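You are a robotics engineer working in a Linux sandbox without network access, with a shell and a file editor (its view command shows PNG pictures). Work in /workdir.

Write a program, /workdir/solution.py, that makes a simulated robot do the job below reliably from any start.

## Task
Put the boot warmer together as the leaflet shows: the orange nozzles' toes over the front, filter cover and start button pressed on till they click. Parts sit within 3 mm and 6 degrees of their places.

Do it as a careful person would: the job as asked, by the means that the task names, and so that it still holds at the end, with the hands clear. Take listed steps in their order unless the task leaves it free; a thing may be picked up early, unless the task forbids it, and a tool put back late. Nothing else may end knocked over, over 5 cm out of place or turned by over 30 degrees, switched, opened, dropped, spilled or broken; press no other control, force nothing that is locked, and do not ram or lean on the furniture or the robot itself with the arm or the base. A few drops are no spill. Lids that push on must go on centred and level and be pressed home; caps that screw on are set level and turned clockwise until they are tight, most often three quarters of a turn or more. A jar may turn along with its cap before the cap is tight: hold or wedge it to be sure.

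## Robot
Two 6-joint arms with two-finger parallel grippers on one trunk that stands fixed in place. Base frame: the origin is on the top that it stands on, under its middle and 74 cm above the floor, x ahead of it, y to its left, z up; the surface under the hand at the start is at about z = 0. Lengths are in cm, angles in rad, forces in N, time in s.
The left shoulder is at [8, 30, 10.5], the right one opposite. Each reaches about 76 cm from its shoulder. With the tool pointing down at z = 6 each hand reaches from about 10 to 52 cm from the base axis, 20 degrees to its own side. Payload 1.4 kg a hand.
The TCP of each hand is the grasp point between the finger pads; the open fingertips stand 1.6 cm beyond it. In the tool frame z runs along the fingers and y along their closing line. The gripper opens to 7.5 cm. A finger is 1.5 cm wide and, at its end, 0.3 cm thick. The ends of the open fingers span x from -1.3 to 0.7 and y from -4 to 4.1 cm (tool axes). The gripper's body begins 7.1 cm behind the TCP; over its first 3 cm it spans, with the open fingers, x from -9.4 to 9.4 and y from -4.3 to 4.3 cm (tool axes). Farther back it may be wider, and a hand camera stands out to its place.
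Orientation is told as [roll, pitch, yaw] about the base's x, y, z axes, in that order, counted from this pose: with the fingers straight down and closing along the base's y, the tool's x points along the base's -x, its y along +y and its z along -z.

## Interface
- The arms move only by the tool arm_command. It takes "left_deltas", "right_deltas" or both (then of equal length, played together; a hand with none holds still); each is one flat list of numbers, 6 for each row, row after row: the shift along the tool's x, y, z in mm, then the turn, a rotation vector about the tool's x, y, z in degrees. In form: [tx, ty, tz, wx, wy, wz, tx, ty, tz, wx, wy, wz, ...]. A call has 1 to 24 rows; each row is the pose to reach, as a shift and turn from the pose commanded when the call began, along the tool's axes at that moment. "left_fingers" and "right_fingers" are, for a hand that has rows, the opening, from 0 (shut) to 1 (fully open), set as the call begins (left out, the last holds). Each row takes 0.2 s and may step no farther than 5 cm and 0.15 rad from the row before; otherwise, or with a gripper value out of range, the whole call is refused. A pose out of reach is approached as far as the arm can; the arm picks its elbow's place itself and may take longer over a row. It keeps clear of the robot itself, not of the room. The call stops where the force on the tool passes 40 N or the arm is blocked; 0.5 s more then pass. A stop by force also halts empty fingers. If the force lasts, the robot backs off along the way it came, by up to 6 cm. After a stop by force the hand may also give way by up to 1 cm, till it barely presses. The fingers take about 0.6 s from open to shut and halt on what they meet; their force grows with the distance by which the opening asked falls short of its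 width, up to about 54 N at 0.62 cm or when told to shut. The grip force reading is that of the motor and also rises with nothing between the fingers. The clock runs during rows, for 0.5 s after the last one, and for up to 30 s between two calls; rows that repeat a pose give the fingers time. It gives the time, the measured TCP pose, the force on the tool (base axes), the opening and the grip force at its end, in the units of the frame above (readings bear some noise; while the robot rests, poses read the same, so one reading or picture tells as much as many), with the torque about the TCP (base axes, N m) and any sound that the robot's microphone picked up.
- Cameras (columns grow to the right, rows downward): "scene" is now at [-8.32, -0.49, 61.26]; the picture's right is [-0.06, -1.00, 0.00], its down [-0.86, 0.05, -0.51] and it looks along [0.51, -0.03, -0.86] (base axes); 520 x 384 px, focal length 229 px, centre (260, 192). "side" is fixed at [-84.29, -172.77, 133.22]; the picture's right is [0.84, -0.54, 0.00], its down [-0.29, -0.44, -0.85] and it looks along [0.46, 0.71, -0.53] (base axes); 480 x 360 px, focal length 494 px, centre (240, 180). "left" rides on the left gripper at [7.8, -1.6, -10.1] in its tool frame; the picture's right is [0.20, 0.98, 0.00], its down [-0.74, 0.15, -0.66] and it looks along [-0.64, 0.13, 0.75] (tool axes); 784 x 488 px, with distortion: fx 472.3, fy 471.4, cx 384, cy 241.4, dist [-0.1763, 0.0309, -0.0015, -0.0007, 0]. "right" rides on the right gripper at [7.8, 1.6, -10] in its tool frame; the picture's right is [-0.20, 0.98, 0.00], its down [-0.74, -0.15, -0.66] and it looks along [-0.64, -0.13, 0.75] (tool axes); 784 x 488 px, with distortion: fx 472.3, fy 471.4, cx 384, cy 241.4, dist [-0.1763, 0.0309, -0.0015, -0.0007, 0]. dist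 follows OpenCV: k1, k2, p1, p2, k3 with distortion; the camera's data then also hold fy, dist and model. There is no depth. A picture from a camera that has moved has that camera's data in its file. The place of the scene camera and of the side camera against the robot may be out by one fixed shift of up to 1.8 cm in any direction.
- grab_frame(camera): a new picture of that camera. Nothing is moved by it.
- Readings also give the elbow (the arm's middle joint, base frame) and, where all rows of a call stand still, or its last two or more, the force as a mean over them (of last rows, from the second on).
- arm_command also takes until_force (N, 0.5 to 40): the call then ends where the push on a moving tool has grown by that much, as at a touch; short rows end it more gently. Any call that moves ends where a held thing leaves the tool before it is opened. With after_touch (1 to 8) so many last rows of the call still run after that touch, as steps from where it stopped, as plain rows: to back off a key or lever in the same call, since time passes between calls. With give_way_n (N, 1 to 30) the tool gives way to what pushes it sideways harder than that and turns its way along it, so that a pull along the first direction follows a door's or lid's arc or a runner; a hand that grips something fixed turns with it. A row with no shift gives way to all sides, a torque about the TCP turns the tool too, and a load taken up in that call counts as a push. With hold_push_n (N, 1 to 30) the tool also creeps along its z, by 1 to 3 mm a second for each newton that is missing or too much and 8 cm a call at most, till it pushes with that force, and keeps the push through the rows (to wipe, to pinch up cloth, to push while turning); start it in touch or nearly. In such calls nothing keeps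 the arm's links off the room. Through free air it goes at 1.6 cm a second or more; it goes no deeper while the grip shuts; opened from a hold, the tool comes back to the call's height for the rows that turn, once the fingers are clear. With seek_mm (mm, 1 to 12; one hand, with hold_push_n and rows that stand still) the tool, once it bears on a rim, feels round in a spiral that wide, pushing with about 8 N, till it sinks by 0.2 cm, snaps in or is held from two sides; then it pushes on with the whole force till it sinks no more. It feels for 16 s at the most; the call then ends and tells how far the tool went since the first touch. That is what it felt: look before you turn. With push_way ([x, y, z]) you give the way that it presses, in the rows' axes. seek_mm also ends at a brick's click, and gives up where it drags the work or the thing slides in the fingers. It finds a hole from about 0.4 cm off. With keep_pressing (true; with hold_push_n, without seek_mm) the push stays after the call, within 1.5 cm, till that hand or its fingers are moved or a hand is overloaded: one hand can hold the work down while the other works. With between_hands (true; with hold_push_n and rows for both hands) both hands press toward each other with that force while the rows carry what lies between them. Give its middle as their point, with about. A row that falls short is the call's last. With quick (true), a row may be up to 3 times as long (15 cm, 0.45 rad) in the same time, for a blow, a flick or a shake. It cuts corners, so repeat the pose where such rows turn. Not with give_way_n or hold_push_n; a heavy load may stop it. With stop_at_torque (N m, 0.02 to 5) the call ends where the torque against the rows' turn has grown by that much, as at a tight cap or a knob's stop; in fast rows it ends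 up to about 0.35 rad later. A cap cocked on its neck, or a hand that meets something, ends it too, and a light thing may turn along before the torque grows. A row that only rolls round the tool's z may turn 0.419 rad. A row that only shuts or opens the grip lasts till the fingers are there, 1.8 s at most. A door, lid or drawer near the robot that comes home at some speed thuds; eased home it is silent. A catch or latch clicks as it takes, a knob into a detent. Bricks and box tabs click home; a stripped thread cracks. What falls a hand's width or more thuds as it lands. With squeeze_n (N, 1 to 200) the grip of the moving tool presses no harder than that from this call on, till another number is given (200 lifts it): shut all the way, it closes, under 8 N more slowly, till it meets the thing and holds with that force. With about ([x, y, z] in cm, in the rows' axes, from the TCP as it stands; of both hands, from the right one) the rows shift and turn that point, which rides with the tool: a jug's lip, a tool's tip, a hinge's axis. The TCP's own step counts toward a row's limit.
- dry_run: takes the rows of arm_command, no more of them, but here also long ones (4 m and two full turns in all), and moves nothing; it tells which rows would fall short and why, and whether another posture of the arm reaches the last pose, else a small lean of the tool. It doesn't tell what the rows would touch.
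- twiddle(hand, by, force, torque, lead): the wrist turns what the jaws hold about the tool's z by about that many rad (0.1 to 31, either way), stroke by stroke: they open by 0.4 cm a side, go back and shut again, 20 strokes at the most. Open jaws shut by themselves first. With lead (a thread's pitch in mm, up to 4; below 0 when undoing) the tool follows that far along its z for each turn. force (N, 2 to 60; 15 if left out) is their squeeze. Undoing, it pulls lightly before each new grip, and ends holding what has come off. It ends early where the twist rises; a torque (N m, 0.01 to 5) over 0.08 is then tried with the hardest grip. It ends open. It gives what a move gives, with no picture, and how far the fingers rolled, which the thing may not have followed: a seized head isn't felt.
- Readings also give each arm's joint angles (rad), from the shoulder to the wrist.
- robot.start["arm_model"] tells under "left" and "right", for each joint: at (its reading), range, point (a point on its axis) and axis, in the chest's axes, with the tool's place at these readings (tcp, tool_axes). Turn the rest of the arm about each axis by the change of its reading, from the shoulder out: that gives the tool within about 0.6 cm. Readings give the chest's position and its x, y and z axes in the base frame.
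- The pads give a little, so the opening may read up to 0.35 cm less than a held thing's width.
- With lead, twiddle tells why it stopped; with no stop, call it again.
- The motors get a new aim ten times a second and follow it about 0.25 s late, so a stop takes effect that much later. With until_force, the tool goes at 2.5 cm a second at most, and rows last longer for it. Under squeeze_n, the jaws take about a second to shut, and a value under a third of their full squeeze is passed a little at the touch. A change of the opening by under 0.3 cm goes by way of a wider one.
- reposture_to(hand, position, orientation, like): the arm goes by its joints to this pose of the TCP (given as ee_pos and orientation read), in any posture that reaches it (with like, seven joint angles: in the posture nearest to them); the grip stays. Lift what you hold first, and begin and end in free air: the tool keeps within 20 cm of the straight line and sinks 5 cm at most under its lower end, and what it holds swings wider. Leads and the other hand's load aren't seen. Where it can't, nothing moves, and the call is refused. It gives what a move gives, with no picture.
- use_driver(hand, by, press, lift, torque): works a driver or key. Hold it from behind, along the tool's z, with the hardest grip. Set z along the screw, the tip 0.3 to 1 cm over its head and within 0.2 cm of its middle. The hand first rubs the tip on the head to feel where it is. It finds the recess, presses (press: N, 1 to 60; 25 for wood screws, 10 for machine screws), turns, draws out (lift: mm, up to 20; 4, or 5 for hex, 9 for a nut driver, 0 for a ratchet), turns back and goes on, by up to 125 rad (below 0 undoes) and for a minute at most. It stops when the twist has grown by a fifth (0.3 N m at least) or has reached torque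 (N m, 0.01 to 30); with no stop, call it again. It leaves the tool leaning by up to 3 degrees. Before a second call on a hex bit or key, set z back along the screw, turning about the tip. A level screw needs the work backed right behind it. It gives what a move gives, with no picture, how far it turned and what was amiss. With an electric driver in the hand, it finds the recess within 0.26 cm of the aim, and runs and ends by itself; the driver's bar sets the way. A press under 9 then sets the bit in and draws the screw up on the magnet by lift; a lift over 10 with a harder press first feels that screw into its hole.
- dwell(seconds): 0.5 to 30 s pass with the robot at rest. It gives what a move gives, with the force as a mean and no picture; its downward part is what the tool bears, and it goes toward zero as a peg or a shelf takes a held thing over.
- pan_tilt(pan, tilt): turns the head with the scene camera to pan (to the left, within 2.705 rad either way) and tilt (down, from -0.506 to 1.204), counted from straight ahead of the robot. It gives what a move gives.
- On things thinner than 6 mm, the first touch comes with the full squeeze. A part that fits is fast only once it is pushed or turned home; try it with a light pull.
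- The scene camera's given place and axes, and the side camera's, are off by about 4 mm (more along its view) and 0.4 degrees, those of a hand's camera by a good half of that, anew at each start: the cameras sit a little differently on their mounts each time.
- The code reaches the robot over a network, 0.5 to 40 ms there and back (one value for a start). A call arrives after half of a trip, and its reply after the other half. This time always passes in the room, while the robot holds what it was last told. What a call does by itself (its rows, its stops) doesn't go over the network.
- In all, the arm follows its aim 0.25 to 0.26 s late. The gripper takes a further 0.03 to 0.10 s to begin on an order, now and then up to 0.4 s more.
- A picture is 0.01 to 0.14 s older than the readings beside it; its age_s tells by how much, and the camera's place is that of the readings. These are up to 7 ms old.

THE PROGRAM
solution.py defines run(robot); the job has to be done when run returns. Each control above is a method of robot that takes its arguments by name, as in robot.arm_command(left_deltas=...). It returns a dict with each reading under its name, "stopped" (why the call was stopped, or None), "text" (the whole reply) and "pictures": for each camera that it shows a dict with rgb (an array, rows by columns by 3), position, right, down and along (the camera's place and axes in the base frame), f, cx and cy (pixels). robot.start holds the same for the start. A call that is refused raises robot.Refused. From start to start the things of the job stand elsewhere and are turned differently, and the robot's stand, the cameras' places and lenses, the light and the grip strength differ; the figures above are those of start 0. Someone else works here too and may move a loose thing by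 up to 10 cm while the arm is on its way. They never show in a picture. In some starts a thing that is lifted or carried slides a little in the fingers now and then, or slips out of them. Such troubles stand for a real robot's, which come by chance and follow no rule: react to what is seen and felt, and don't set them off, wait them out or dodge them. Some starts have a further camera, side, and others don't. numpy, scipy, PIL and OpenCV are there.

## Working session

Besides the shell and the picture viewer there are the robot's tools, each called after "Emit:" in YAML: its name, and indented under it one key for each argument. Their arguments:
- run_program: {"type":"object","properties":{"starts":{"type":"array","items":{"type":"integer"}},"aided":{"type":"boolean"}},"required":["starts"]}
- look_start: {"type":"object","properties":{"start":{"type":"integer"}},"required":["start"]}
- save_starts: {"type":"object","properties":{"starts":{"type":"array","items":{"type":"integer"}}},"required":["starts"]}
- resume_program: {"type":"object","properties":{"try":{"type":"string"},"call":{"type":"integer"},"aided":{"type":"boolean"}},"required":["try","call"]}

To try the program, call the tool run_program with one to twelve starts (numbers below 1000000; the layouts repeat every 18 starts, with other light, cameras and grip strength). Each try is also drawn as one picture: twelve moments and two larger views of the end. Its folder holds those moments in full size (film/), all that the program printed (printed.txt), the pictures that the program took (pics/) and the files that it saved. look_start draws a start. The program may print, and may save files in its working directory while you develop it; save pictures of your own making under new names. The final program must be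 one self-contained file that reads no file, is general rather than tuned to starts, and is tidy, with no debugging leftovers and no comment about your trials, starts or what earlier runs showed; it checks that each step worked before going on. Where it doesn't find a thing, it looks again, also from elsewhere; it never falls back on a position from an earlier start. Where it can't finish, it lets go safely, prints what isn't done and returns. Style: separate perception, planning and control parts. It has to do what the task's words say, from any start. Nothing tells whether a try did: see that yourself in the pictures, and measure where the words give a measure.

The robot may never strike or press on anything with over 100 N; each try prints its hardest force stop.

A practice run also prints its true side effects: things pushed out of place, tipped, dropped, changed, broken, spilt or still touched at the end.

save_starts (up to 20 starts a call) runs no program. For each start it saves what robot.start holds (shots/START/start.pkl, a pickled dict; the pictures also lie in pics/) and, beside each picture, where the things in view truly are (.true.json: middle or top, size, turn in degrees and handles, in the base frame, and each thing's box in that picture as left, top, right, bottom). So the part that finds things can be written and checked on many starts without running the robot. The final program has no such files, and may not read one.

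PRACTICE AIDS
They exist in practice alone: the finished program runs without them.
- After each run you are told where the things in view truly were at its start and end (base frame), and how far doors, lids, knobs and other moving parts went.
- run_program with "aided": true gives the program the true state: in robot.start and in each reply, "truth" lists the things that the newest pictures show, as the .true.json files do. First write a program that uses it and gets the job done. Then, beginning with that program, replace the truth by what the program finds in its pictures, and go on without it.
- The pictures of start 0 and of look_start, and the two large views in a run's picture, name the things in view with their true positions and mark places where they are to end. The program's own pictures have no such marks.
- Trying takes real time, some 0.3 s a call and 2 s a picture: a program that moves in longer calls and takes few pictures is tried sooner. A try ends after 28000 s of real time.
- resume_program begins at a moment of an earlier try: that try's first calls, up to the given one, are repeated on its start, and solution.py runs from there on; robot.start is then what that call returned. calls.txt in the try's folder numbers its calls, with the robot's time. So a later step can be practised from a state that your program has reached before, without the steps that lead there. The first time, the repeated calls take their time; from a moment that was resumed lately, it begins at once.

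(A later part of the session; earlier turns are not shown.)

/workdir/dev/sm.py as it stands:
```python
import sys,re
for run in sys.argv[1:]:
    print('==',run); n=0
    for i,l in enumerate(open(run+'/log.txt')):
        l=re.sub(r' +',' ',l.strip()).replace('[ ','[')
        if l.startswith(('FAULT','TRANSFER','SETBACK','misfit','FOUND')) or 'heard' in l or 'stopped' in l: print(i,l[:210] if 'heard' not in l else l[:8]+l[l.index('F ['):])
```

```bash
cd /workdir; cat src/40_planning.py
```

```text
# ======================================================================================
# Planning
# ======================================================================================

STANDOFF, LIFT, HOVER = 6.5, 3.5, 2.5


@dataclass
class Grasp:
    """A grip with one anchor and one tilt of the hand."""
    tool: np.ndarray  # the tool's pose in the thing's frame
    width: float
    wide: float       # opening with which to reach round the thing
    cost: float

    @property
    def loose(self):
        """Opening with which to let go of the thing."""
        return min(self.wide, self.width + 1.3)


def grasps_of(kind, room, step=10, fallen=False):
    """The grasps, at tilts that many degrees apart, in which the thing stays clear of the gripper's body.

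    What has fallen over may also be taken from its underside.
    """
    tilts = range(-180, 180, step) if fallen else range(-90, 91, step)
    grasps = [Grasp(shift(*anchor) @ hand_pose(grip.azimuth, tilt * DEG) @ shift(z=-grip.depth), grip.width,
                    min(FULL_OPENING, grip.width + room),
                    norm(np.subtract(anchor, grip.anchors[0]) * (0.6, 0.6, 0.25)) + min(0.8 * ((tilt - 12) * DEG) ** 2, 2)
                    + 0.5 * (2.2 - min(room, FULL_OPENING - grip.width)))
              for grip in kind.grips for anchor in grip.anchors for tilt in tilts]
    balls = LINK_BALLS[3]
    return [grasp for grasp in grasps if (kind.shape.distance(carry(grasp.tool, balls[:, :3])) - balls[:, 3]).min() > 0.3]


@dataclass
class Transfer:
    """One move of a part, to its slot or, where it needs another grasp first, to a pose on the table."""
    hand: Hand
    body: Body
    grasp: Grasp
    facing: np.ndarray  # the equivalent of the body's pose to which the grasp applies
    goal: np.ndarray
    slot: Slot
    cost: float

    def pick_pose(self):
        return self.body.pose() @ self.facing @ self.grasp.tool


class Planner:
    """Clearances, free paths, viewpoints and grasps, for the world as it is estimated."""

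    LEAST_GAP, LEAST_SLACK = 0.15, 0.07
    GRASP_SETS = (2.2, 10), (1.1, 5)  # room round the part and step of the tilts: first the easy, then the narrow grasps
    JOINT_REACH = np.array([40.0, 40.0, 35.0, 22.0, 17.0, 10.0])

    def __init__(self, world):
        self.world = world
        self.random = np.random.default_rng(0)
        self.imagined = []  # obstacles that are not there yet
        self.floor = 0.0    # raised while things may stand about unseen

    def seat(self, slot):
        return self.world.base.pose() @ slot.seat

    def misfit(self, body, slot):
        """How far a body is from sitting in a slot: aside, above its seat, and turned or leaning."""
        seats = self.seat(slot) @ (slot.kind.turns() if slot.kind.symmetry else np.eye(4)[None])
        errors = inverse(seats) @ body.pose()
        angle = norm(to_twist(errors)[:, 3:]).min() if slot.kind.symmetry else lean_of(errors[0])
        return norm(errors[0, :2, 3]), errors[0, 2, 3], angle

    def gaps(self, centres, radii, obstacles, cap):
        """Least distance of each row of balls from the obstacles, given as (shape, pose)."""
        least = np.full(len(centres), cap)
        middles = centres.mean(1)
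        reaches = (norm(centres - middles[:, None]) + radii).max(1)
        for shape, placed in obstacles:
            back = inverse(placed)
            rows = np.nonzero(shape.box_distance(carry(back, middles)) - reaches < least)[0]
            if len(rows):
                local = carry(back, centres[rows])
                distance = shape.box_distance(local) - radii
                close = distance < least[rows, None]
                distance[close] = shape.distance(local[close]) - np.broadcast_to(radii, close.shape)[close]
                least[rows] = np.minimum(least[rows], distance.min(1))
        return least

    def clearance(self, hand, q, opening, load=None, ignore=(), cap=4.0):
        """Least distance of the arm and its load (shape, pose in the tool) from all else, for rows of joints."""
        bodies = [body for body in self.world.bodies if body.parent is not hand and body not in ignore]
        obstacles = [(body.shape, body.pose()) for body in bodies] + self.imagined
        tool = hand.links(q)[3]
        centres, radii = hand.balls(q)
        fingers = np.vstack([np.vstack([skin, FINGER_TIP]) + (0, side * opening / 2, 0) for side, skin in FINGER_SKINS.items()])
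        points = fingers if load is None else np.vstack([fingers, carry(load[1], load[0].skin)])
        points = carry(tool, points)
        upper, fore, wrist = np.cumsum([len(balls) for balls in LINK_BALLS[:3]])
        least = np.minimum((centres[..., 2] - radii)[:, upper:].min(1), points[..., 2].min(1)) - self.floor
        shoulder = len(SHOULDER_BALLS)  # it hardly strays, so a gap there counts threefold
        least = np.minimum.reduce([least, 3 * self.gaps(centres[:, :shoulder], radii[:shoulder], obstacles, cap / 3),
                                   self.gaps(centres[:, shoulder:fore], radii[shoulder:fore], obstacles, cap),
                                   self.gaps(centres[:, fore:], radii[fore:], obstacles, cap),
                                   self.gaps(points, 0.0, obstacles, cap)])
        for leaflet in self.world.all_of(LEAFLET):
            wall = leaflet.shape.high[0] - 2
            least = np.minimum(least, wall - carry(inverse(leaflet.pose()), centres)[..., 0].max(1) - 2)
        ends = np.concatenate([centres[:, wrist:], points[:, ::5]], 1)
        end_radii = np.r_[radii[wrist:], np.zeros(ends.shape[1] - len(radii[wrist:]))]
        own = norm(ends[:, :, None] - centres[:, None, :upper]) - np.maximum(end_radii, 1.0)[:, None] - radii[:upper]
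        other = self.world.other(hand)
        moving = np.vstack([np.column_stack(other.balls(other.q)), np.column_stack(other.fist(other.q))])
        foreign = np.vstack([POLE_BALLS, other.column(), moving])
        return np.minimum.reduce([least, own.min((1, 2)), self.ball_gap(ends, end_radii, self.feet()),
                                  self.ball_gap(centres, radii, foreign) - 1.0, self.ball_gap(ends, end_radii, foreign) - 0.3,
                                  self.ball_gap(*hand.fist(q), moving) - 1.0])

    def feet(self):
        return np.vstack([POLE_BALLS[:1]] + [hand.foot() for hand in self.world.hands])

    @staticmethod
    def ball_gap(centres, radii, balls):
        distance = cdist(centres.reshape(-1, 3), balls[:, :3]) - balls[:, 3]
        return (distance.min(1).reshape(centres.shape[:2]) - radii).min(1)

    def clearance_now(self, hand, q, cap=4.0):
        """Clearance with the present opening and load."""
        load = (hand.held.shape, hand.held.local) if hand.held else None
        return self.clearance(hand, q, hand.opening, load, cap=cap)

    def segment(self, start, end, step=1.2):
        count = int(np.ceil(norm((end - start) * self.JOINT_REACH) / step)) + 1
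        return np.linspace(start, end, max(count, 2))

    def path(self, hand, goal):
        """Corners of a free path in joint space, or None; near its ends it may be as tight as they are."""
        ends = np.array([hand.q, goal])
        room = self.clearance_now(hand, ends)
        if room[1] < 0:
            return None

        def passes(q, margin):
            away = norm((q[:, None] - ends) * self.JOINT_REACH)
            needed = np.minimum(margin, (room - 0.15 - 0.1 * np.abs(room) + 0.08 * away).min(1))
            return self.clearance_now(hand, q, margin + 0.1) >= needed

        for margin, tries in ((3.5, 120), (2.2, 300), (1.2, 900)):
            paths = []
            while len(paths) < 3 and (corners := self.connect(hand, ends, lambda q: passes(q, margin), tries)):
                paths.append(self.shorten(corners, lambda q: passes(q, margin)))
                if self.length(paths[-1]) < 1.4 * self.length(ends) + 15:
                    break
            if paths:
                return min(paths, key=self.length)
        return None

    def length(self, corners):
        return norm(np.diff(corners, axis=0) * self.JOINT_REACH).sum()

    def connect(self, hand, ends, passes, tries):
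        """Grows a random tree from either end until the two meet."""
        trees = [([end], [None]) for end in ends]

        def grow(tree, target):
            nodes, parents = tree
            nearest = int(np.argmin(norm((np.array(nodes) - target) * self.JOINT_REACH)))
            steps = self.segment(nodes[nearest], target)[1:]
            reached = 0
            for chunk in np.split(steps, [4, 20]):
                free = passes(chunk) if len(chunk) else np.ones(0, bool)
                reached += int(np.cumprod(free).sum())
                if not free.all():
                    break
            for index in sorted({reached // 2, reached} - {0}):
                nodes.append(steps[index - 1])
                parents.append(nearest)
            return reached == len(steps)

        def branch(tree):
            nodes, parents = tree
            chain = [len(nodes) - 1]
            while parents[chain[-1]] is not None:
                chain.append(parents[chain[-1]])
            return [nodes[index] for index in chain]

        for number in range(tries):
            if grow(trees[number % 2], trees[1 - number % 2][0][-1]):
                return branch(trees[0])[::-1] + branch(trees[1])[1:]
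            nodes = trees[number % 2][0]
            grow(trees[number % 2], self.sample(hand, nodes[self.random.integers(len(nodes))]))
        return None

    def sample(self, hand, near):
        """Random joint angles, mostly with the tool raised from where it is at the given ones."""
        kinematics = hand.kinematics
        rise = self.random.normal((0, 0, 7), (3, 3, 4))
        q = kinematics.joints(shift(*rise) @ kinematics.tool(near) @ from_twist(np.r_[0, 0, 0, self.random.normal(0, 0.12, 3)]))
        if self.random.random() < 0.4 or np.isnan(q).any():
            q = near + self.random.normal((0, -0.25, 0, -0.1, 0, 0), 0.35)
        low = np.maximum(kinematics.low + self.LEAST_SLACK, [-np.inf, -0.8, 0.6, -np.inf, -np.inf, -np.inf])
        return np.clip(q, low, kinematics.high - self.LEAST_SLACK)

    def shorten(self, corners, passes):
        corners = list(corners)
        for number in range(24):
            if len(corners) == 2:
                break
            first, last = (0, len(corners) - 2) if number == 0 else np.sort(self.random.choice(len(corners) - 1, 2, replace=False))
            a, b = self.random.random(2) * (number % 2)
            start = corners[first] + a * (corners[first + 1] - corners[first])
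            end = corners[last + 1] + b * (corners[last] - corners[last + 1])
            if passes(self.segment(start, end)).all():
                corners[first + 1:last + 1] = [start, end] if number % 2 else []
        return corners

    def posture_cost(self, hand, tools):
        """Joint readings for tool poses and their awkwardness, which is infinite out of reach."""
        q = hand.joints(tools)
        slack = np.minimum(hand.kinematics.slack(q), hand.kinematics.slack(q + hand.bend(q, hand.errors)) + 0.03)
        cost = 12 * np.maximum(0.25 - slack, 0) ** 2 + 0.5 * (q[..., 4] - np.pi / 2) ** 2 + 0.1 * q[..., 5] ** 2
        cost += 1.5 * np.maximum(1.1 - q[..., 2], 0) ** 2
        for barred in hand.barred:
            cost += 4 * np.exp(-(norm(q - barred) / 0.2) ** 2)
        return q, np.where((slack > self.LEAST_SLACK) & (q[..., 1] > -0.9), cost, np.inf)

    def views(self, hand, target, distance):
        """Ways for the hand's camera to see a point past the fingers: joints, cost, side, tilt and eye."""
        ahead = np.arctan2(*(target - hand.kinematics.origin)[1::-1])
        sides, tilts, ranges = box(np.arange(-90, 91, 15) * DEG, np.arange(-20, 61, 10) * DEG, (1.0, 1.25, 1.6)).T
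        rays = np.outer(distance * ranges, unit(np.array([0.0, -0.2, 1.0])))
        tools = shift(*target) @ hand_pose(ahead + sides, tilts) @ pose(position=-carry(hand.camera.local, rays))
        q, cost = self.posture_cost(hand, tools)
        return q, cost + ranges, sides, tilts, (tools @ hand.camera.local)[:, :3, 3]

    def in_sight(self, hand, eye, points, subject):
        """The share of the points that neither the other arm nor a thing, but for the subject, hides."""
        other = self.world.other(hand)
        balls = np.vstack([POLE_BALLS, other.column(), np.column_stack(other.balls(other.q))])
        rays = points - eye
        along = np.clip((balls[:, :3] - eye) @ rays.T / (rays * rays).sum(1), 0, 1)
        shown = (norm(eye + along[..., None] * rays - balls[:, None, :3]) > balls[:, 3:]).all(0)
        for thing in other.fingers() + [body for body in self.world.bodies if body is not subject]:
            back = inverse(thing.pose())
            shown &= ~thing.shape.hides(carry(back, eye), carry(back, points))
        return shown.mean()

    def best_view(self, hand, q, cost, eyes, points, subject, margin):
        """The cheapest of the views that is free and shows the points, or None."""
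        best, least = None, np.inf
        for index in np.argsort(cost)[:np.isfinite(cost).sum()]:
            if cost[index] >= least:
                break
            shown = self.in_sight(hand, eyes[index], points, subject)
            total = cost[index] + 4 * (1 - shown)
            if shown > 0.3 and total < least and self.clearance_now(hand, q[index, None], margin + 1)[0] > margin:
                best, least = q[index], total
        return best

    def viewpoint(self, hand, target, distance, subject=None, side=0.0, tilt=25 * DEG, margin=4.0):
        """Joints at which the hand's camera sees a point; side and tilt are wishes."""
        q, cost, sides, tilts, eyes = self.views(hand, target, distance)
        cost += (sides - side) ** 2 + (tilts - tilt) ** 2
        return self.best_view(hand, q, cost, eyes, target + ring(1.5, 0, corners=6), subject, margin)

    def cross_view(self, hand, body):
        """Joints at which the hand's camera sees a body across the line of sight of the other hand's."""
        target = body.pose()[:3, 3]
        q, cost, _, tilts, eyes = self.views(hand, target, 26)
        sight = unit((target - self.world.other(hand).camera.pose()[:3, 3])[:2])
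        cost = 0.4 * cost + 3 * (unit((target - eyes)[:, :2]) @ sight) ** 2 + (tilts - 30 * DEG) ** 2
        return self.best_view(hand, q, cost, eyes, carry(body.pose(), body.shape.skin), body, 4.0)

    def station_costs(self, hand, body, grasps, poses, rise, placing):
        """Cost of taking a body from each pose (or of leaving it there) with each grasp."""
        costs = np.full((len(grasps), len(poses)), np.inf)
        for number, grasp in enumerate(grasps):
            tools = poses @ grasp.tool
            level = np.nonzero((np.abs(tools[:, 2, 1]) < 0.2) & (tools[:, 2, 2] < 0.05))[0]
            empty = [tools[level] @ shift(z=-back) for back in (0, STANDOFF / 2, STANDOFF)]
            laden = [shift(z=height) @ tools[level] for height in (1.2, rise / 2 + 0.6, rise)]
            q, cost = self.posture_cost(hand, np.array(empty + laden))
            cost = cost.max(0, initial=0)
            usable = np.isfinite(cost)
            if not usable.any():
                continue
            opening = (grasp.loose if placing else grasp.wide) + 0.4
            gaps = self.clearance(hand, q[:, usable].reshape(-1, 6), opening, None, [body], 2.5).reshape(6, -1)
            tight = 2.5 * np.maximum(1.3 - gaps[1:].min(0), 0) ** 2 + 0.3 * (2.5 - gaps[2]) ** 2
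            costs[number, level[usable]] = np.where(gaps.min(0) > self.LEAST_GAP, cost[usable] + tight, np.inf)
        return costs

    def slot_costs(self, body, grasps, slot):
        """Poses in which a body fills a slot, and the costs by hand, grasp and pose."""
        poses, rise = self.seat(slot) @ shift(z=slot.drop) @ slot.kind.turns(), slot.depth + slot.hurdle + HOVER
        return poses, np.array([self.station_costs(hand, body, grasps, poses, rise, True) for hand in self.world.hands])

    def pick_costs(self, body, grasps, placed):
        poses = placed @ body.kind.equivalents()
        return np.array([self.station_costs(hand, body, grasps, poses, LIFT, False) for hand in self.world.hands])

    def hardest_slot(self, slots, bodies):
        """The slot that would be hardest to reach once the others are filled."""
        def cost(slot):
            self.imagined = [(other.kind.shape, self.seat(other)) for other in slots if other is not slot]
            grasps = grasps_of(slot.kind, 2.2, 15)
            costs = self.slot_costs(next(body for body in bodies if body.kind is slot.kind), grasps, slot)[1].min(2)
            self.imagined = []
            return np.minimum(costs.min(1), 20).sum()
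        return max(slots, key=cost) if len(slots) > 1 else slots[0]

    def transfer(self, bodies, slot, aversion):
        """The best next move toward filling a slot with one of the bodies; None if there is none."""
        options = []
        for room, step in self.GRASP_SETS:
            if min((option.cost for option in options), default=np.inf) > 2:
                options += self.direct_moves(bodies, grasps_of(slot.kind, room, step), slot, aversion)
        for room, step in self.GRASP_SETS:
            if min(option.cost for option in options) > 6:
                options += [self.detour(body, room, step, slot, aversion) for body in bodies]
        best = min(options, key=lambda option: option.cost)
        return best if np.isfinite(best.cost) else None

    def direct_moves(self, bodies, grasps, slot, aversion):
        goals, place = self.slot_costs(bodies[0], grasps, slot)
        return [self.best_move(body, grasps, place, goals, slot, aversion) for body in bodies]

    def make_room(self, body, aversion):
        """A move that takes the nearest loose part away from a body that is hemmed in, or None."""
        def gap(other):
            return self.gaps(carry(body.pose(), body.shape.skin)[None], 0.0, [(other.shape, other.pose())], 9.0)[0]
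        loose = [other for other in self.world.bodies if other.kind.grips and other.parent is None and other is not body]
        for other in sorted(loose, key=gap):
            if gap(other) < 7:
                move = self.detour(other, 1.4, 10, None, aversion)
                if np.isfinite(move.cost):
                    return move
        return None

    def best_move(self, body, grasps, onward, goals, slot, aversion):
        """The cheapest pick, given the onward costs by hand, grasp and goal."""
        pick = self.pick_costs(body, grasps, body.pose())
        extra = [[grasp.cost + aversion(hand, body, grasp) for grasp in grasps] for hand in self.world.hands]
        total = pick.min(2) + onward.min(2) + extra
        h, g = np.unravel_index(np.argmin(total), total.shape)
        return Transfer(self.world.hands[h], body, grasps[g], body.kind.equivalents()[np.argmin(pick[h, g])],
                        goals[np.argmin(onward[h, g])], slot, total[h, g])

    def elbow_room(self, body, points, cap):
        """Least distance of each row of points from the other things and from the robot's feet."""
        obstacles = [(other.shape, other.pose()) for other in self.world.bodies if other is not body]
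        return np.minimum(self.gaps(points, 0.0, obstacles, cap), self.ball_gap(points, 0.0, self.feet()) - 3)

    def free_spots(self, body):
        """Places on the table with room round them, a few within easy reach of either arm and of both."""
        spots = box(np.arange(12, 48, 1.5), np.arange(-42, 43, 1.5), [1.0])
        room = self.elbow_room(body, spots[:, None], 10.0)
        room = np.where(room > 4.0, room + self.random.normal(0, 0.3, len(room)), -np.inf)
        left, right = (np.abs(norm(spots - hand.kinematics.origin) - 32) for hand in self.world.hands)
        chosen = []
        for stretch in (np.maximum(left, right), left, right) * 2:
            best = np.argmax(room - 0.3 * stretch)
            if np.isfinite(room[best]):
                chosen.append(spots[best] * [1, 1, 0])
                room[norm(spots - chosen[-1]) < 9] = -np.inf
        return chosen

    def stops(self, body, rests):
        """Poses in which a body can be set down in these ways."""
        kind, stops = body.kind, []
        for spot, rest in itertools.product(self.free_spots(body), rests):
            yaws = np.arange(0, 360, 360 if kind.symmetry == 0 and abs(rest[2, 2]) > 0.99 else 30) * DEG
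            stops.extend(shift(*spot) @ turn("z", yaws) @ rest)
        return [stop for stop in stops if self.elbow_room(body, carry(stop, kind.shape.skin)[None], 3.0)[0] > 1.5]

    def detour(self, body, room, step, slot, aversion):
        """The first move of the cheapest way to the slot (if any) that sets the body down for a new grasp."""
        kind, fallen = body.kind, lean_of(body.pose()) > 1.0
        grasps = grasps_of(kind, room, step, fallen)
        own = np.array([grasp.cost for grasp in grasps])
        stops = self.stops(body, kind.rests() if fallen else kind.rests()[:1])
        if not stops:
            return Transfer(None, body, None, None, None, None, np.inf)
        goals = (np.array(stops)[:, None] @ kind.turns()).reshape(-1, 4, 4)
        costs = np.array([self.station_costs(hand, body, grasps, goals, LIFT, False) for hand in self.world.hands])
        at_stop = costs.reshape(2, len(grasps), len(stops), -1).min(3)
        to_go = direct = self.slot_costs(body, grasps, slot)[1].min(2) if slot else np.zeros((2, len(grasps)))
        for _ in range(2):
            from_stop = 3 + (at_stop + (to_go + own)[..., None]).min((0, 1))
            to_go = np.minimum(direct, (at_stop + from_stop).min(2))
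        return self.best_move(body, grasps, costs + np.repeat(from_stop, len(kind.turns())), goals, None, aversion)

    def onward(self, transfer, slots):
        """The best goal for a held part as it now sits in the fingers: one of the slots, else the table."""
        hand, body = transfer.hand, transfer.body
        grasp = replace(transfer.grasp, tool=inverse(body.local))
        options = [(slot, self.seat(slot) @ body.kind.turns()) for slot in slots if slot.kind is body.kind]
        if stops := self.stops(body, body.kind.rests()):
            options.append((None, (np.array(stops)[:, None] @ body.kind.turns()).reshape(-1, 4, 4)))
        moves = []
        for slot, goals in options:
            rise = slot.depth + slot.hurdle + HOVER if slot else LIFT
            costs = self.station_costs(hand, body, [grasp], shift(z=0.7) @ goals, rise, True)[0]
            costs += 0 if slot else 6 + 4 * lean_of(goals)
            moves.append(replace(transfer, grasp=grasp, goal=goals[np.argmin(costs)], slot=slot, cost=costs.min()))
        best = min(moves, key=lambda move: move.cost, default=None)
        return best if best and np.isfinite(best.cost) else None

    def press_pose(self, body, aversion):
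        """The hand, and its pose in a part's frame, that presses the middle of its top with shut fingers."""
        azimuths, tilts, _ = box(np.arange(0, 360, 15) * DEG, np.arange(10, 61, 10) * DEG, [0]).T
        tools = shift(z=body.shape.high[2]) @ hand_pose(azimuths, tilts) @ shift(*-FINGER_TIP[1])
        options = []
        for hand in self.world.hands:
            q, cost = self.posture_cost(hand, np.array([shift(z=height) @ body.pose() @ tools for height in (0, LIFT)]))
            for index in np.nonzero(np.isfinite(cost.max(0)))[0]:
                gap = self.clearance(hand, q[:, index], 0.0, None, [body], 2.0).min()
                reach = norm(hand.kinematics.tool(q[0, index])[:2, 3] - hand.kinematics.origin[:2])
                total = cost[:, index].max() + tilts[index] ** 2 + (2 - gap) ** 2 + reach / 50 + aversion(hand, body, None)
                options += [(total, hand, tools[index])] if gap > self.LEAST_GAP else []
        return min(options, key=lambda option: option[0])[1:] if options else None

    def way_out(self, hand):
        """A pose that the tool reaches on a straight line out of a tight spot, or None."""
        here, best, most = hand.pose(), None, -np.inf
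        for up, back in ((4, 0), (0, 5), (3, 3), (2, 0)):
            end = shift(z=up) @ here @ shift(z=-back)
            q = hand.joints(between(here, end, np.linspace(0.15, 1, 6)))
            if hand.kinematics.slack(q).min() > 0 and (room := self.clearance_now(hand, q, 1.5).sum()) > most:
                best, most = end, room
        return best
```

```bash
cd /workdir; cat src/50_control.py; cat dev/dbg.py; cat dev/ck.py dev/ed.py; ls runs | tail -40; df -h /workdir | tail -1
```

```text
# ======================================================================================
# Control
# ======================================================================================

class Setback(Exception):
    """Something did not go as planned; the job looks again and goes on from what it finds."""


class Impasse(Exception):
    """The job cannot go on."""


class Arm:
    """Moves one hand to true poses and keeps its estimate up to date."""

    ROWS_PER_CALL, LONGEST_ROW, WIDEST_ROW = 24, 3.5, 0.12
    STIFFNESS = np.array([80.0, 80.0, 80.0, 10.0, 10.0, 10.0])  # of the joints, in N m per rad
    PARKED = np.array([-0.45, -0.6, 1.8, 0.5, np.pi / 2, 0.0])
    SQUEEZE = 40

    def __init__(self, robot, hand, planner):
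        self.robot, self.hand, self.planner, self.name = robot, hand, planner, hand.name
        self.aim = hand.read_pose

    def run(self, aims, opening=None):
        """Runs rows given as poses of the kind that the motors read."""
        options = {"squeeze_n": self.SQUEEZE} if opening == 0 else {}
        if opening is not None:
            options[self.name + "_fingers"] = float(np.clip(opening / FULL_OPENING, 0, 1))
        for first in range(0, len(aims), self.ROWS_PER_CALL):
            chunk = np.array(aims[first:first + self.ROWS_PER_CALL])
            rows = to_twist(inverse(self.aim) @ chunk) * np.repeat([10, 1 / DEG], 3)
            reply = self.robot.arm_command(**{self.name + "_deltas": rows.ravel().tolist()}, **options)
            narrowed = self.hand.opening - reply[self.name + "_opening"]
            self.hand.update(self.hand.pose_in(reply))
            self.hand.opening = reply[self.name + "_opening"]
            self.planner.world.hear(self.hand, str(reply.get("heard")))
            short = "out of reach" in reply["text"]
            self.aim = self.hand.read_pose if short or reply["stopped"] else chunk[-1]
            if short and norm(chunk[-1, :3, 3] - self.aim[:3, 3]) > 1.0:
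                self.hand.barred.append(np.nan_to_num(self.hand.kinematics.joints(chunk[-1])))
            dbg.moved(self, reply, len(chunk), options)  #dbg
            if reply["stopped"]:
                raise Setback(f"the {self.name} arm was {reply['stopped']}")
            if self.hand.held and opening is None and narrowed > 0.8:
                raise Setback(f"the {self.hand.held.kind.name} has slipped in the fingers")

    def rows_to(self, aim, step):
        change = to_twist(inverse(self.aim) @ aim)
        count = int(max(norm(change[:3]) / step, norm(change[3:]) / (0.05 * step))) + 1
        return list(between(self.aim, aim, np.arange(1, count + 1) / count))

    def joints_for(self, goal):
        q = self.hand.joints(goal)
        if self.hand.kinematics.slack(q) < -0.02:
            raise Setback(f"the {self.name} arm cannot reach that far")
        return q

    def expect(self, goal, tolerance):
        """Makes sure that the tool has got near a true pose."""
        if norm(goal[:3, 3] - self.hand.pose()[:3, 3]) > tolerance:
            self.relax()
            raise Setback(f"the {self.name} arm was held up")

    def glide(self, goal, step=1.2, tolerance=1.5):
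        """Moves the tool straight to a true pose, allowing for how the arm trails its aim now."""
        rows = self.rows_to(self.hand.kinematics.tool(self.joints_for(goal)) @ inverse(self.hand.read_pose) @ self.aim, step)
        self.run(rows + rows[-1:])
        self.expect(goal, tolerance)

    def settle(self, goal, tolerance, point=np.zeros(3), tries=3):
        """Repeats a move until the joints' friction has left a point of the tool within the tolerance."""
        for _ in range(tries):
            now = self.hand.pose()
            distance = norm((carry(goal, point) - carry(now, point)) * [1, 1, 0.5])
            if distance < tolerance and norm(to_twist(inverse(now) @ goal)[3:]) < 0.8 * DEG + tolerance / 10:
                break
            self.glide(goal)
            if self.strained():
                self.relax()
                raise Setback(f"the {self.name} arm has met something")

    def travel(self, goal, opening=None):
        """Follows a free path to joint angles, the slower the tighter it is."""
        self.hand.opening = opening or self.hand.opening
        corners = self.planner.path(self.hand, goal)
        if corners is None:
            raise Setback(f"the {self.name} arm finds no free path")
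        q = np.vstack([self.planner.segment(*pair, step=0.25) for pair in zip(corners, corners[1:])])
        tools = self.hand.kinematics.tool(q)
        steps = np.repeat(np.clip(self.planner.clearance_now(self.hand, q[::6]), 0.8, self.LONGEST_ROW), 6)[1:len(q)]
        changes = to_twist(inverse(tools[:-1]) @ tools[1:])
        progress = np.cumsum(np.maximum(norm(changes[:, :3]), norm(changes[:, 3:]) * self.LONGEST_ROW / self.WIDEST_ROW) / steps)
        marks = np.linspace(0, progress[-1], int(progress[-1]) + 2)[1:]
        rows = list(tools[1:][np.minimum(np.searchsorted(progress, marks), len(progress) - 1)])
        self.run(self.rows_to(rows[0], 2.4) + rows[1:] + rows[-1:], opening)
        self.expect(self.hand.links(goal)[3], 2.5)

    def rise(self):
        """First move, before anything is known: up and back from the table."""
        start, origin = self.hand.read_pose, self.hand.kinematics.origin
        outward = unit((start[:3, 3] - origin) * [1, 1, 0])
        self.run(self.rows_to(shift(z=2.5) @ start, 1.5))
        high = shift(*origin[:2], 26) @ shift(*33 * outward) @ hand_pose(np.arctan2(*outward[1::-1]), 40 * DEG)
        self.run(self.rows_to(high, 2.0))

    def back_off(self):
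        """Leaves a tight spot on a straight line."""
        if self.planner.clearance_now(self.hand, self.hand.q[None])[0] < 1.0:
            goal = self.planner.way_out(self.hand)
            if goal is not None:
                self.relax()
                self.glide(goal, 0.8)

    def park(self):
        if norm(self.hand.q - self.PARKED) > 0.15:
            self.back_off()
            self.travel(self.PARKED)

    def grip(self, opening):
        self.run([self.aim] * 3, opening)

    def strained(self):
        """Whether the tool trails its aim by more than friction and weight account for."""
        lag = to_twist(inverse(self.aim) @ self.hand.read_pose)
        return norm(lag[:3]) > 1.1 or norm(lag[3:]) > 2.2 * DEG

    def relax(self):
        """Takes the aim back to where the tool is, if it pushes on something."""
        if self.strained():
            self.run(self.rows_to(self.hand.read_pose, 1.0))

    def push(self, force, point):
        """Sets the soft joints to press a point of the tool straight down with that force."""
        kinematics = self.hand.kinematics
        heights = carry(kinematics.tool(self.hand.q + 1e-4 * np.eye(7, 6)), point[None])[:, 0, 2]
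        levers = (heights[:6] - heights[6]) / 1e-4 / 100
        rows = self.rows_to(kinematics.tool(self.hand.q - force * levers / self.STIFFNESS), 0.6)
        self.run(rows + rows[-1:])
import numpy as np, cv2, pickle, time, os
from scipy.spatial.transform import Rotation as Rot
LOG=[None]; CAND=[]; TRACK=[]; ST=dict(n=0,calls=0,truth=None,t0=time.time(),job=None,data=None)
np.set_printoptions(suppress=True,linewidth=200)
SAVE=os.environ.get('NOSAVE') is None
def log(*a):
    if LOG[0] is None: LOG[0]=open('log.txt','w')
    print(*a,file=LOG[0],flush=True)
def start(job): ST['job']=job
def candidate(kind,level,match,colour,merit): CAND.append((kind.name,level,match.support,match.shown,colour,merit))
def name(b): return b.kind.name.split()[0 if b.kind.name.split()[0] not in('filter','start','drip') else 1][:5] if hasattr(b,'kind') else 'fing'
def tracked(sight,body,match,moved=None):
    if match: TRACK.append(f'{name(body)}:{match.support:.2f}/{match.shown:.1f}'+('*' if moved is not None else '')+('?' if getattr(body,'lost',0) else ''))
SEEN={}
def found(job):
    W=job.world; new=[b for b in W.bodies if not b.lost and SEEN.get(id(b),True)]
    for b in W.bodies: SEEN[id(b)]=b.lost
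    if new or W.missing(): log('FOUND',*[f"{name(b)}{np.round(b.middle(),1)}t{np.degrees(np.arccos(np.clip(b.pose()[2,2],-1,1))):.0f}" for b in new],'MISSING',[k.name for k in W.missing()])
def frame(reply): ST['truth']=reply.get('truth'); ST['calls']+=1; ST['data']=reply['pictures']
def tw(T): return np.r_[T[:3,3],np.degrees(Rot.from_matrix(T[:3,:3]).as_rotvec())]
def moved(arm,r,n,opt):
    ST['calls']+=1; h=arm.name; H=arm.hand
    ex={k:v for k,v in r.items() if not k.startswith(('left','right','chest','head')) and k not in('text','pictures','truth','time','stopped')}
    d=H.read_pose[:3,3]-arm.aim[:3,3]; a=np.degrees(Rot.from_matrix(H.read_pose[:3,:3]@arm.aim[:3,:3].T).as_rotvec())
    log(f"#{ST['calls']} {r['time']:.0f} {h[0]} n{n}",np.round(H.pose()[:3,3],2),'lag',np.round(d,2),np.round(a,1),'F',np.round(r[h+'_wrist_force']).astype(int),f"o{r[h+'_opening']} g{r[h+'_grip_force']:.0f}",{k.split('_')[-1]:(round(v,2) if isinstance(v,float) else v) for k,v in opt.items()} or '',r['stopped'] or '',ex or '')
    if r.get('truth'): ST['mtruth']=r['truth']
    with open('moves.pkl','ab') as f: pickle.dump(dict(h=h,aim=arm.aim,read=H.read_pose,r={k:v for k,v in r.items() if k!='pictures'},n=n,opt=opt,call=ST['calls']),f)
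def transfer(T):
    if T is None: log('TRANSFER none'); return
    log(f"TRANSFER {T.body.kind.name} {T.hand.name} at {np.round(T.body.pose()[:3,3],1)} -> {'slot' if T.slot else 'table'} {np.round(T.goal[:3,3],1)} lean {np.degrees(np.arccos(np.clip(T.goal[2,2],-1,1))):.0f} tilt {np.degrees(np.arctan2(np.hypot(*T.grasp.tool[:2,2]),-T.grasp.tool[2,2])):.0f} wide {T.grasp.wide:.1f} cost {T.cost:.1f} real {time.time()-ST['t0']:.0f}s")
NAME={'boot warmer base':'base','drip pan':'drip pan','long grey tube':'grey tube','short black tube':'black tube','orange boot nozzle':'orange nozzle','teal glove nozzle':'teal nozzle','air filter':'air filter','cedar cartridge':'cedar cartridge','filter cover':'filter cover','start button':'start button'}
def looked(job,sight):
    W=job.world; out=[]
    T=ST['truth']
    if isinstance(T,dict): T=T.get('things')
    for t in T or []:
        c=[b for b in W.bodies if b.kind.name==NAME.get(t['name'])]
        if c:
            b=min(c,key=lambda b:np.linalg.norm(b.middle()-t['centre'])); d=b.middle()-t['centre']
            if b.parent in W.hands or b.kind.name=='base' or np.linalg.norm(d)>1.5: out.append(f"{name(b)}{np.round(d,2)}t{t.get('tilt')}/{np.degrees(np.arccos(min(1,b.pose()[2,2]))):.1f}")
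    for b in W.bodies:
        if b.lost: SEEN[id(b)]=True; out.append('LOST:'+name(b))
    log(f"#{ST['calls']} LOOK {ST['n']} {sight.camera.name}",' '.join(TRACK),'| err' if out else '',*out); TRACK.clear()
    if SAVE:
        os.makedirs('ov',exist_ok=True); cv2.imwrite(f"ov/{ST['n']:03d}.jpg",overlay(sight,scale=2 if sight.camera.name=='scene' else 1.5),[1,85])
        with open('looks.pkl','ab') as f: pickle.dump(dict(n=ST['n'],call=ST['calls'],cam=sight.camera.name,eye=sight.camera.pose(),truth=T,bodies=[(b.kind.name,b.pose(),b.lost) for b in W.bodies],hands=[(h.q.copy(),h.errors.copy(),h.opening,h.pose(),h.camera.local) for h in W.hands]),f)
    ST['n']+=1
def overlay(sight,things=None,scale=2,gamma=0.7):
    pic=sight.picture; inv=np.linalg.inv
    im=cv2.resize(((pic.rgb[...,::-1]/255.)**gamma*255).astype('uint8'),None,fx=scale,fy=scale,interpolation=cv2.INTER_CUBIC)
    eye=sight.camera.pose()
    if things is None: things=[b for b in sight.world.bodies if not b.lost]+(sight.camera.parent.fingers() if sight.camera.name!='scene' else [])
    for b in things:
        P=inv(eye)@b.pose(); sm,_=sight.outline(b.shape,P,sight.screens(b))
        if len(sm)<2: continue
        u,n,L=sight.trace(b.shape,P,sm); o,c=pic.nearest_edges(u,n,b.shape.shade[sm],1.2)
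        for p,a,g in zip(u,o,c): cv2.circle(im,tuple(np.round((p*scale+(scale-1)/2)*4).astype(int)),4,(0,255,0) if g>0.014 and abs(a)<1.1 else (0,0,255),-1,cv2.LINE_AA,2)
    return im[::-1,::-1].copy() if pic.lens.any() else im

# ---- checkpoints and experiments
import io
G={}
def _names():
    d={k:v for k,v in G.items() if isinstance(v,type) or callable(v) and getattr(v,'__module__','')==G['__name__']}
    for k in G['KINDS']: d['kind:'+k.name]=k; d['shape:'+k.name]=k.shape
    return d
def checkpoint(job):
    ids={id(v):k for k,v in _names().items()}; ids[id(job.robot)]='robot'
    class P(pickle.Pickler):
        def persistent_id(self,o): return ids.get(id(o))
    os.makedirs('ck',exist_ok=True)
    with open(f"ck/{ST['calls']}.pkl",'wb') as f: P(f).dump(job)
    log('CHECKPOINT',ST['calls'])
def restore(path,robot):
    d=_names(); d['robot']=robot
    class U(pickle.Unpickler):
        def persistent_load(self,k): return d[k]
    ST['calls']=int(os.path.basename(path)[:-4]); job=U(open(path,'rb')).load(); ST['job']=job
    return job
def experiment(robot,g):
    G.update(g)
    if not os.path.exists('/workdir/dev/exp.py'): return False
    e=dict(g); exec(compile(open('/workdir/dev/exp.py').read(),'exp.py','exec'),e); e['experiment'](robot); return True

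# ---- fault injection (practice only): dev/faults.json = {"lift": p, "hover": p, "kinds": [...], "most": n}
import json
FAULT=dict(done=set(),rng=None,n=0)
def fault(job,stage,transfer):
    if not os.path.exists('/workdir/dev/faults.json'): return
    cfg=json.load(open('/workdir/dev/faults.json')); body=transfer.body
    if FAULT['rng'] is None: FAULT['rng']=np.random.default_rng(int(abs(job.robot.start['left_ee_pos'][0]*1000+job.robot.start['right_ee_pos'][2]*100))+cfg.get('seed',0))
    rng=FAULT['rng']; key=(stage,job.world.bodies.index(body))
    if key in FAULT['done'] or FAULT['n']>=cfg.get('most',99) or cfg.get('kinds') and body.kind.name not in cfg['kinds']: return
    FAULT['done'].add(key)
    if rng.random()>cfg.get(stage,0): return
    FAULT['n']+=1; arm=job.arms[transfer.hand]; H=transfer.hand; g=G
    up,tilt=(rng.uniform(*cfg.get('up',(1,5))),rng.uniform(*cfg.get('tilt',(5,35)))) if stage=='lift' else (1.0,rng.uniform(0,10))
    side=np.r_[rng.normal(0,cfg.get('side',2),2),0] if stage=='hover' else np.zeros(3)
    log(f'FAULT {stage} {body.kind.name} up {up:.1f} tilt {tilt:.0f}'); print(f'FAULT {stage} {body.kind.name}.')
    arm.glide(g['shift'](z=up)@H.pose()); arm.glide(g['shift'](*side)@H.pose()@g['turn']('y',np.radians(tilt)))
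    H.held=None; arm.grip(min(7.5,H.opening+0.8)); H.held=body
    if stage=='lift': arm.glide(g['shift'](z=cfg.get('after',2))@H.pose())
    raise g['Setback']('fault injected')
import os; os.environ['NOSAVE']='1'
import sol,dbg,pickle,cv2,numpy as np,time,sys
from sol import *
dbg.G.update(vars(sol)); dbg.LOG[0]=open('/dev/null','w')
def load(run,n): return dbg.restore(f'/workdir/runs/{run}/ck/{n}.pkl',None)
def show(W):
    for b in W.bodies: print(b.kind.name,np.round(b.middle(),1),round(np.degrees(lean_of(b.pose()))),'lost'*bool(b.lost),'seated'*b.seated,end='; ')
    print([np.round(h.column()[0,:3],1) for h in W.hands])
def sub(f,a,b,n=1):
    s=open(f).read(); assert s.count(a)>=1,(f,a); assert n==0 or s.count(a)==n,(f,a,s.count(a)); open(f,'w').write(s.replace(a,b))
def cut(f,a,b,new):
    s=open(f).read(); i=s.index(a); j=s.index(b,i) if b else len(s); open(f,'w').write(s[:i]+new+s[j:])
G,M,P,L,C,J=['/workdir/src/'+n+'.py' for n in('10_geometry','20_models','30_perception','40_planning','50_control','60_job')]
009_start12
010_start12
011_start12
012_start19
012_start30
013_start100
013_start101
013_start103
013_start104
014_start7
015_start100
015_start104
015_start116
015_start124
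016_start124
016_start126
016_start128
016_start129
016_start130
016_start131
017_start132
017_start133
018_start127
018_start135
018_start137
018_start138
018_start139
018_start141
018_start142
018_start143
019_start144
019_start146
019_start149
019_start151
020_start145
020_start147
020_start148
020_start150
020_start152
020_start153
/dev/vda        252G  4.6G   77G   6% /
```

```bash
cd /workdir; python3 dev/sm.py runs/020_start150 | grep -v misfit | cut -c1-220 | head -70; for r in 145 147 148 152 153; do echo == $r; grep -n "FAULT" runs/020_start$r/log.txt; ls runs/020_start$r/ck | tr '\n' ' '; done
```

```text
== runs/020_start150
8 FOUND base[19. 4.1 3.4]t0 leafl[63.5 -7.1 12.5]t0 pan[31.9 25.7 0.8]t0 teal[37.7 40.6 3.4]t0 teal[40.9 -6. 3.4]t0 cover[23.2 -28.5 1.9]t0 cedar[14.6 -22.8 1.6]t0 black[41.7 14.6 3.6]t0 grey[51.8 -32.9 5.1]t0 gr
23 TRANSFER drip pan left at [32. 25.7 -0. ] -> slot [14.8 4.8 5. ] lean 0 tilt 10 wide 7.5 cost 0.2 real 66s
49 TRANSFER air filter right at [32.7 -16.5 -0. ] -> slot [22.1 -5.7 5.4] lean 0 tilt 10 wide 5.4 cost 0.0 real 115s
62 FAULT hover air filter up 1.0 tilt 3
66 SETBACK fault injected
71 FOUND MISSING ['air filter']
74 FOUND MISSING ['air filter']
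78 FOUND MISSING ['air filter']
82 FOUND MISSING ['air filter']
86 FOUND MISSING ['air filter']
90 FOUND MISSING ['air filter']
94 FOUND MISSING ['air filter']
97 FOUND MISSING ['air filter']
100 FOUND MISSING ['air filter']
104 FOUND MISSING ['air filter']
108 FOUND MISSING ['air filter']
112 FOUND MISSING ['air filter']
116 FOUND MISSING ['air filter']
118 TRANSFER air filter right at [41.6 -2.6 0. ] -> slot [22. -5.7 5.4] lean 0 tilt 50 wide 5.4 cost 3.3 real 290s
129 SETBACK the air filter has not come up with the fingers
134 FOUND teal[37.4 34.8 3.4]t0 grey[33.2 49.4 5.1]t0 MISSING []
135 TRANSFER air filter right at [40.5 -6.1 6.2] -> table [36. -10.5 0. ] lean 0 tilt 50 wide 5.4 cost 6.0 real 327s
147 FOUND MISSING ['air filter']
150 FOUND teal[38.7 -9.4 3.4]t0 MISSING ['air filter']
154 FOUND MISSING ['air filter']
158 FOUND MISSING ['air filter']
163 FOUND MISSING ['air filter']
168 FOUND grey[32.6 52.2 5.2]t0 MISSING ['air filter']
171 FOUND MISSING ['air filter', 'grey tube']
174 FOUND MISSING ['air filter', 'grey tube']
178 FOUND MISSING ['air filter', 'grey tube']
181 FOUND MISSING ['air filter', 'grey tube']
184 FOUND grey[61.4 41.5 5.1]t0 MISSING ['air filter']
188 FOUND MISSING ['air filter']
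192 FOUND MISSING ['air filter']
196 FOUND MISSING ['air filter']
198 TRANSFER cedar cartridge right at [14.6 -22.7 0. ] -> slot [22.8 -1.4 5.4] lean 0 tilt 10 wide 4.6 cost 0.6 real 539s
224 FOUND MISSING ['air filter']
== 145
34:FAULT hover drip pan up 1.0 tilt 8
33.pkl 4.pkl == 147
37:FAULT hover drip pan up 1.0 tilt 2
36.pkl 4.pkl == 148
34:FAULT hover drip pan up 1.0 tilt 7
33.pkl 4.pkl == 152
36:FAULT hover drip pan up 1.0 tilt 9
35.pkl 4.pkl == 153
40:FAULT hover drip pan up 1.0 tilt 4
38.pkl 4.pkl 
```

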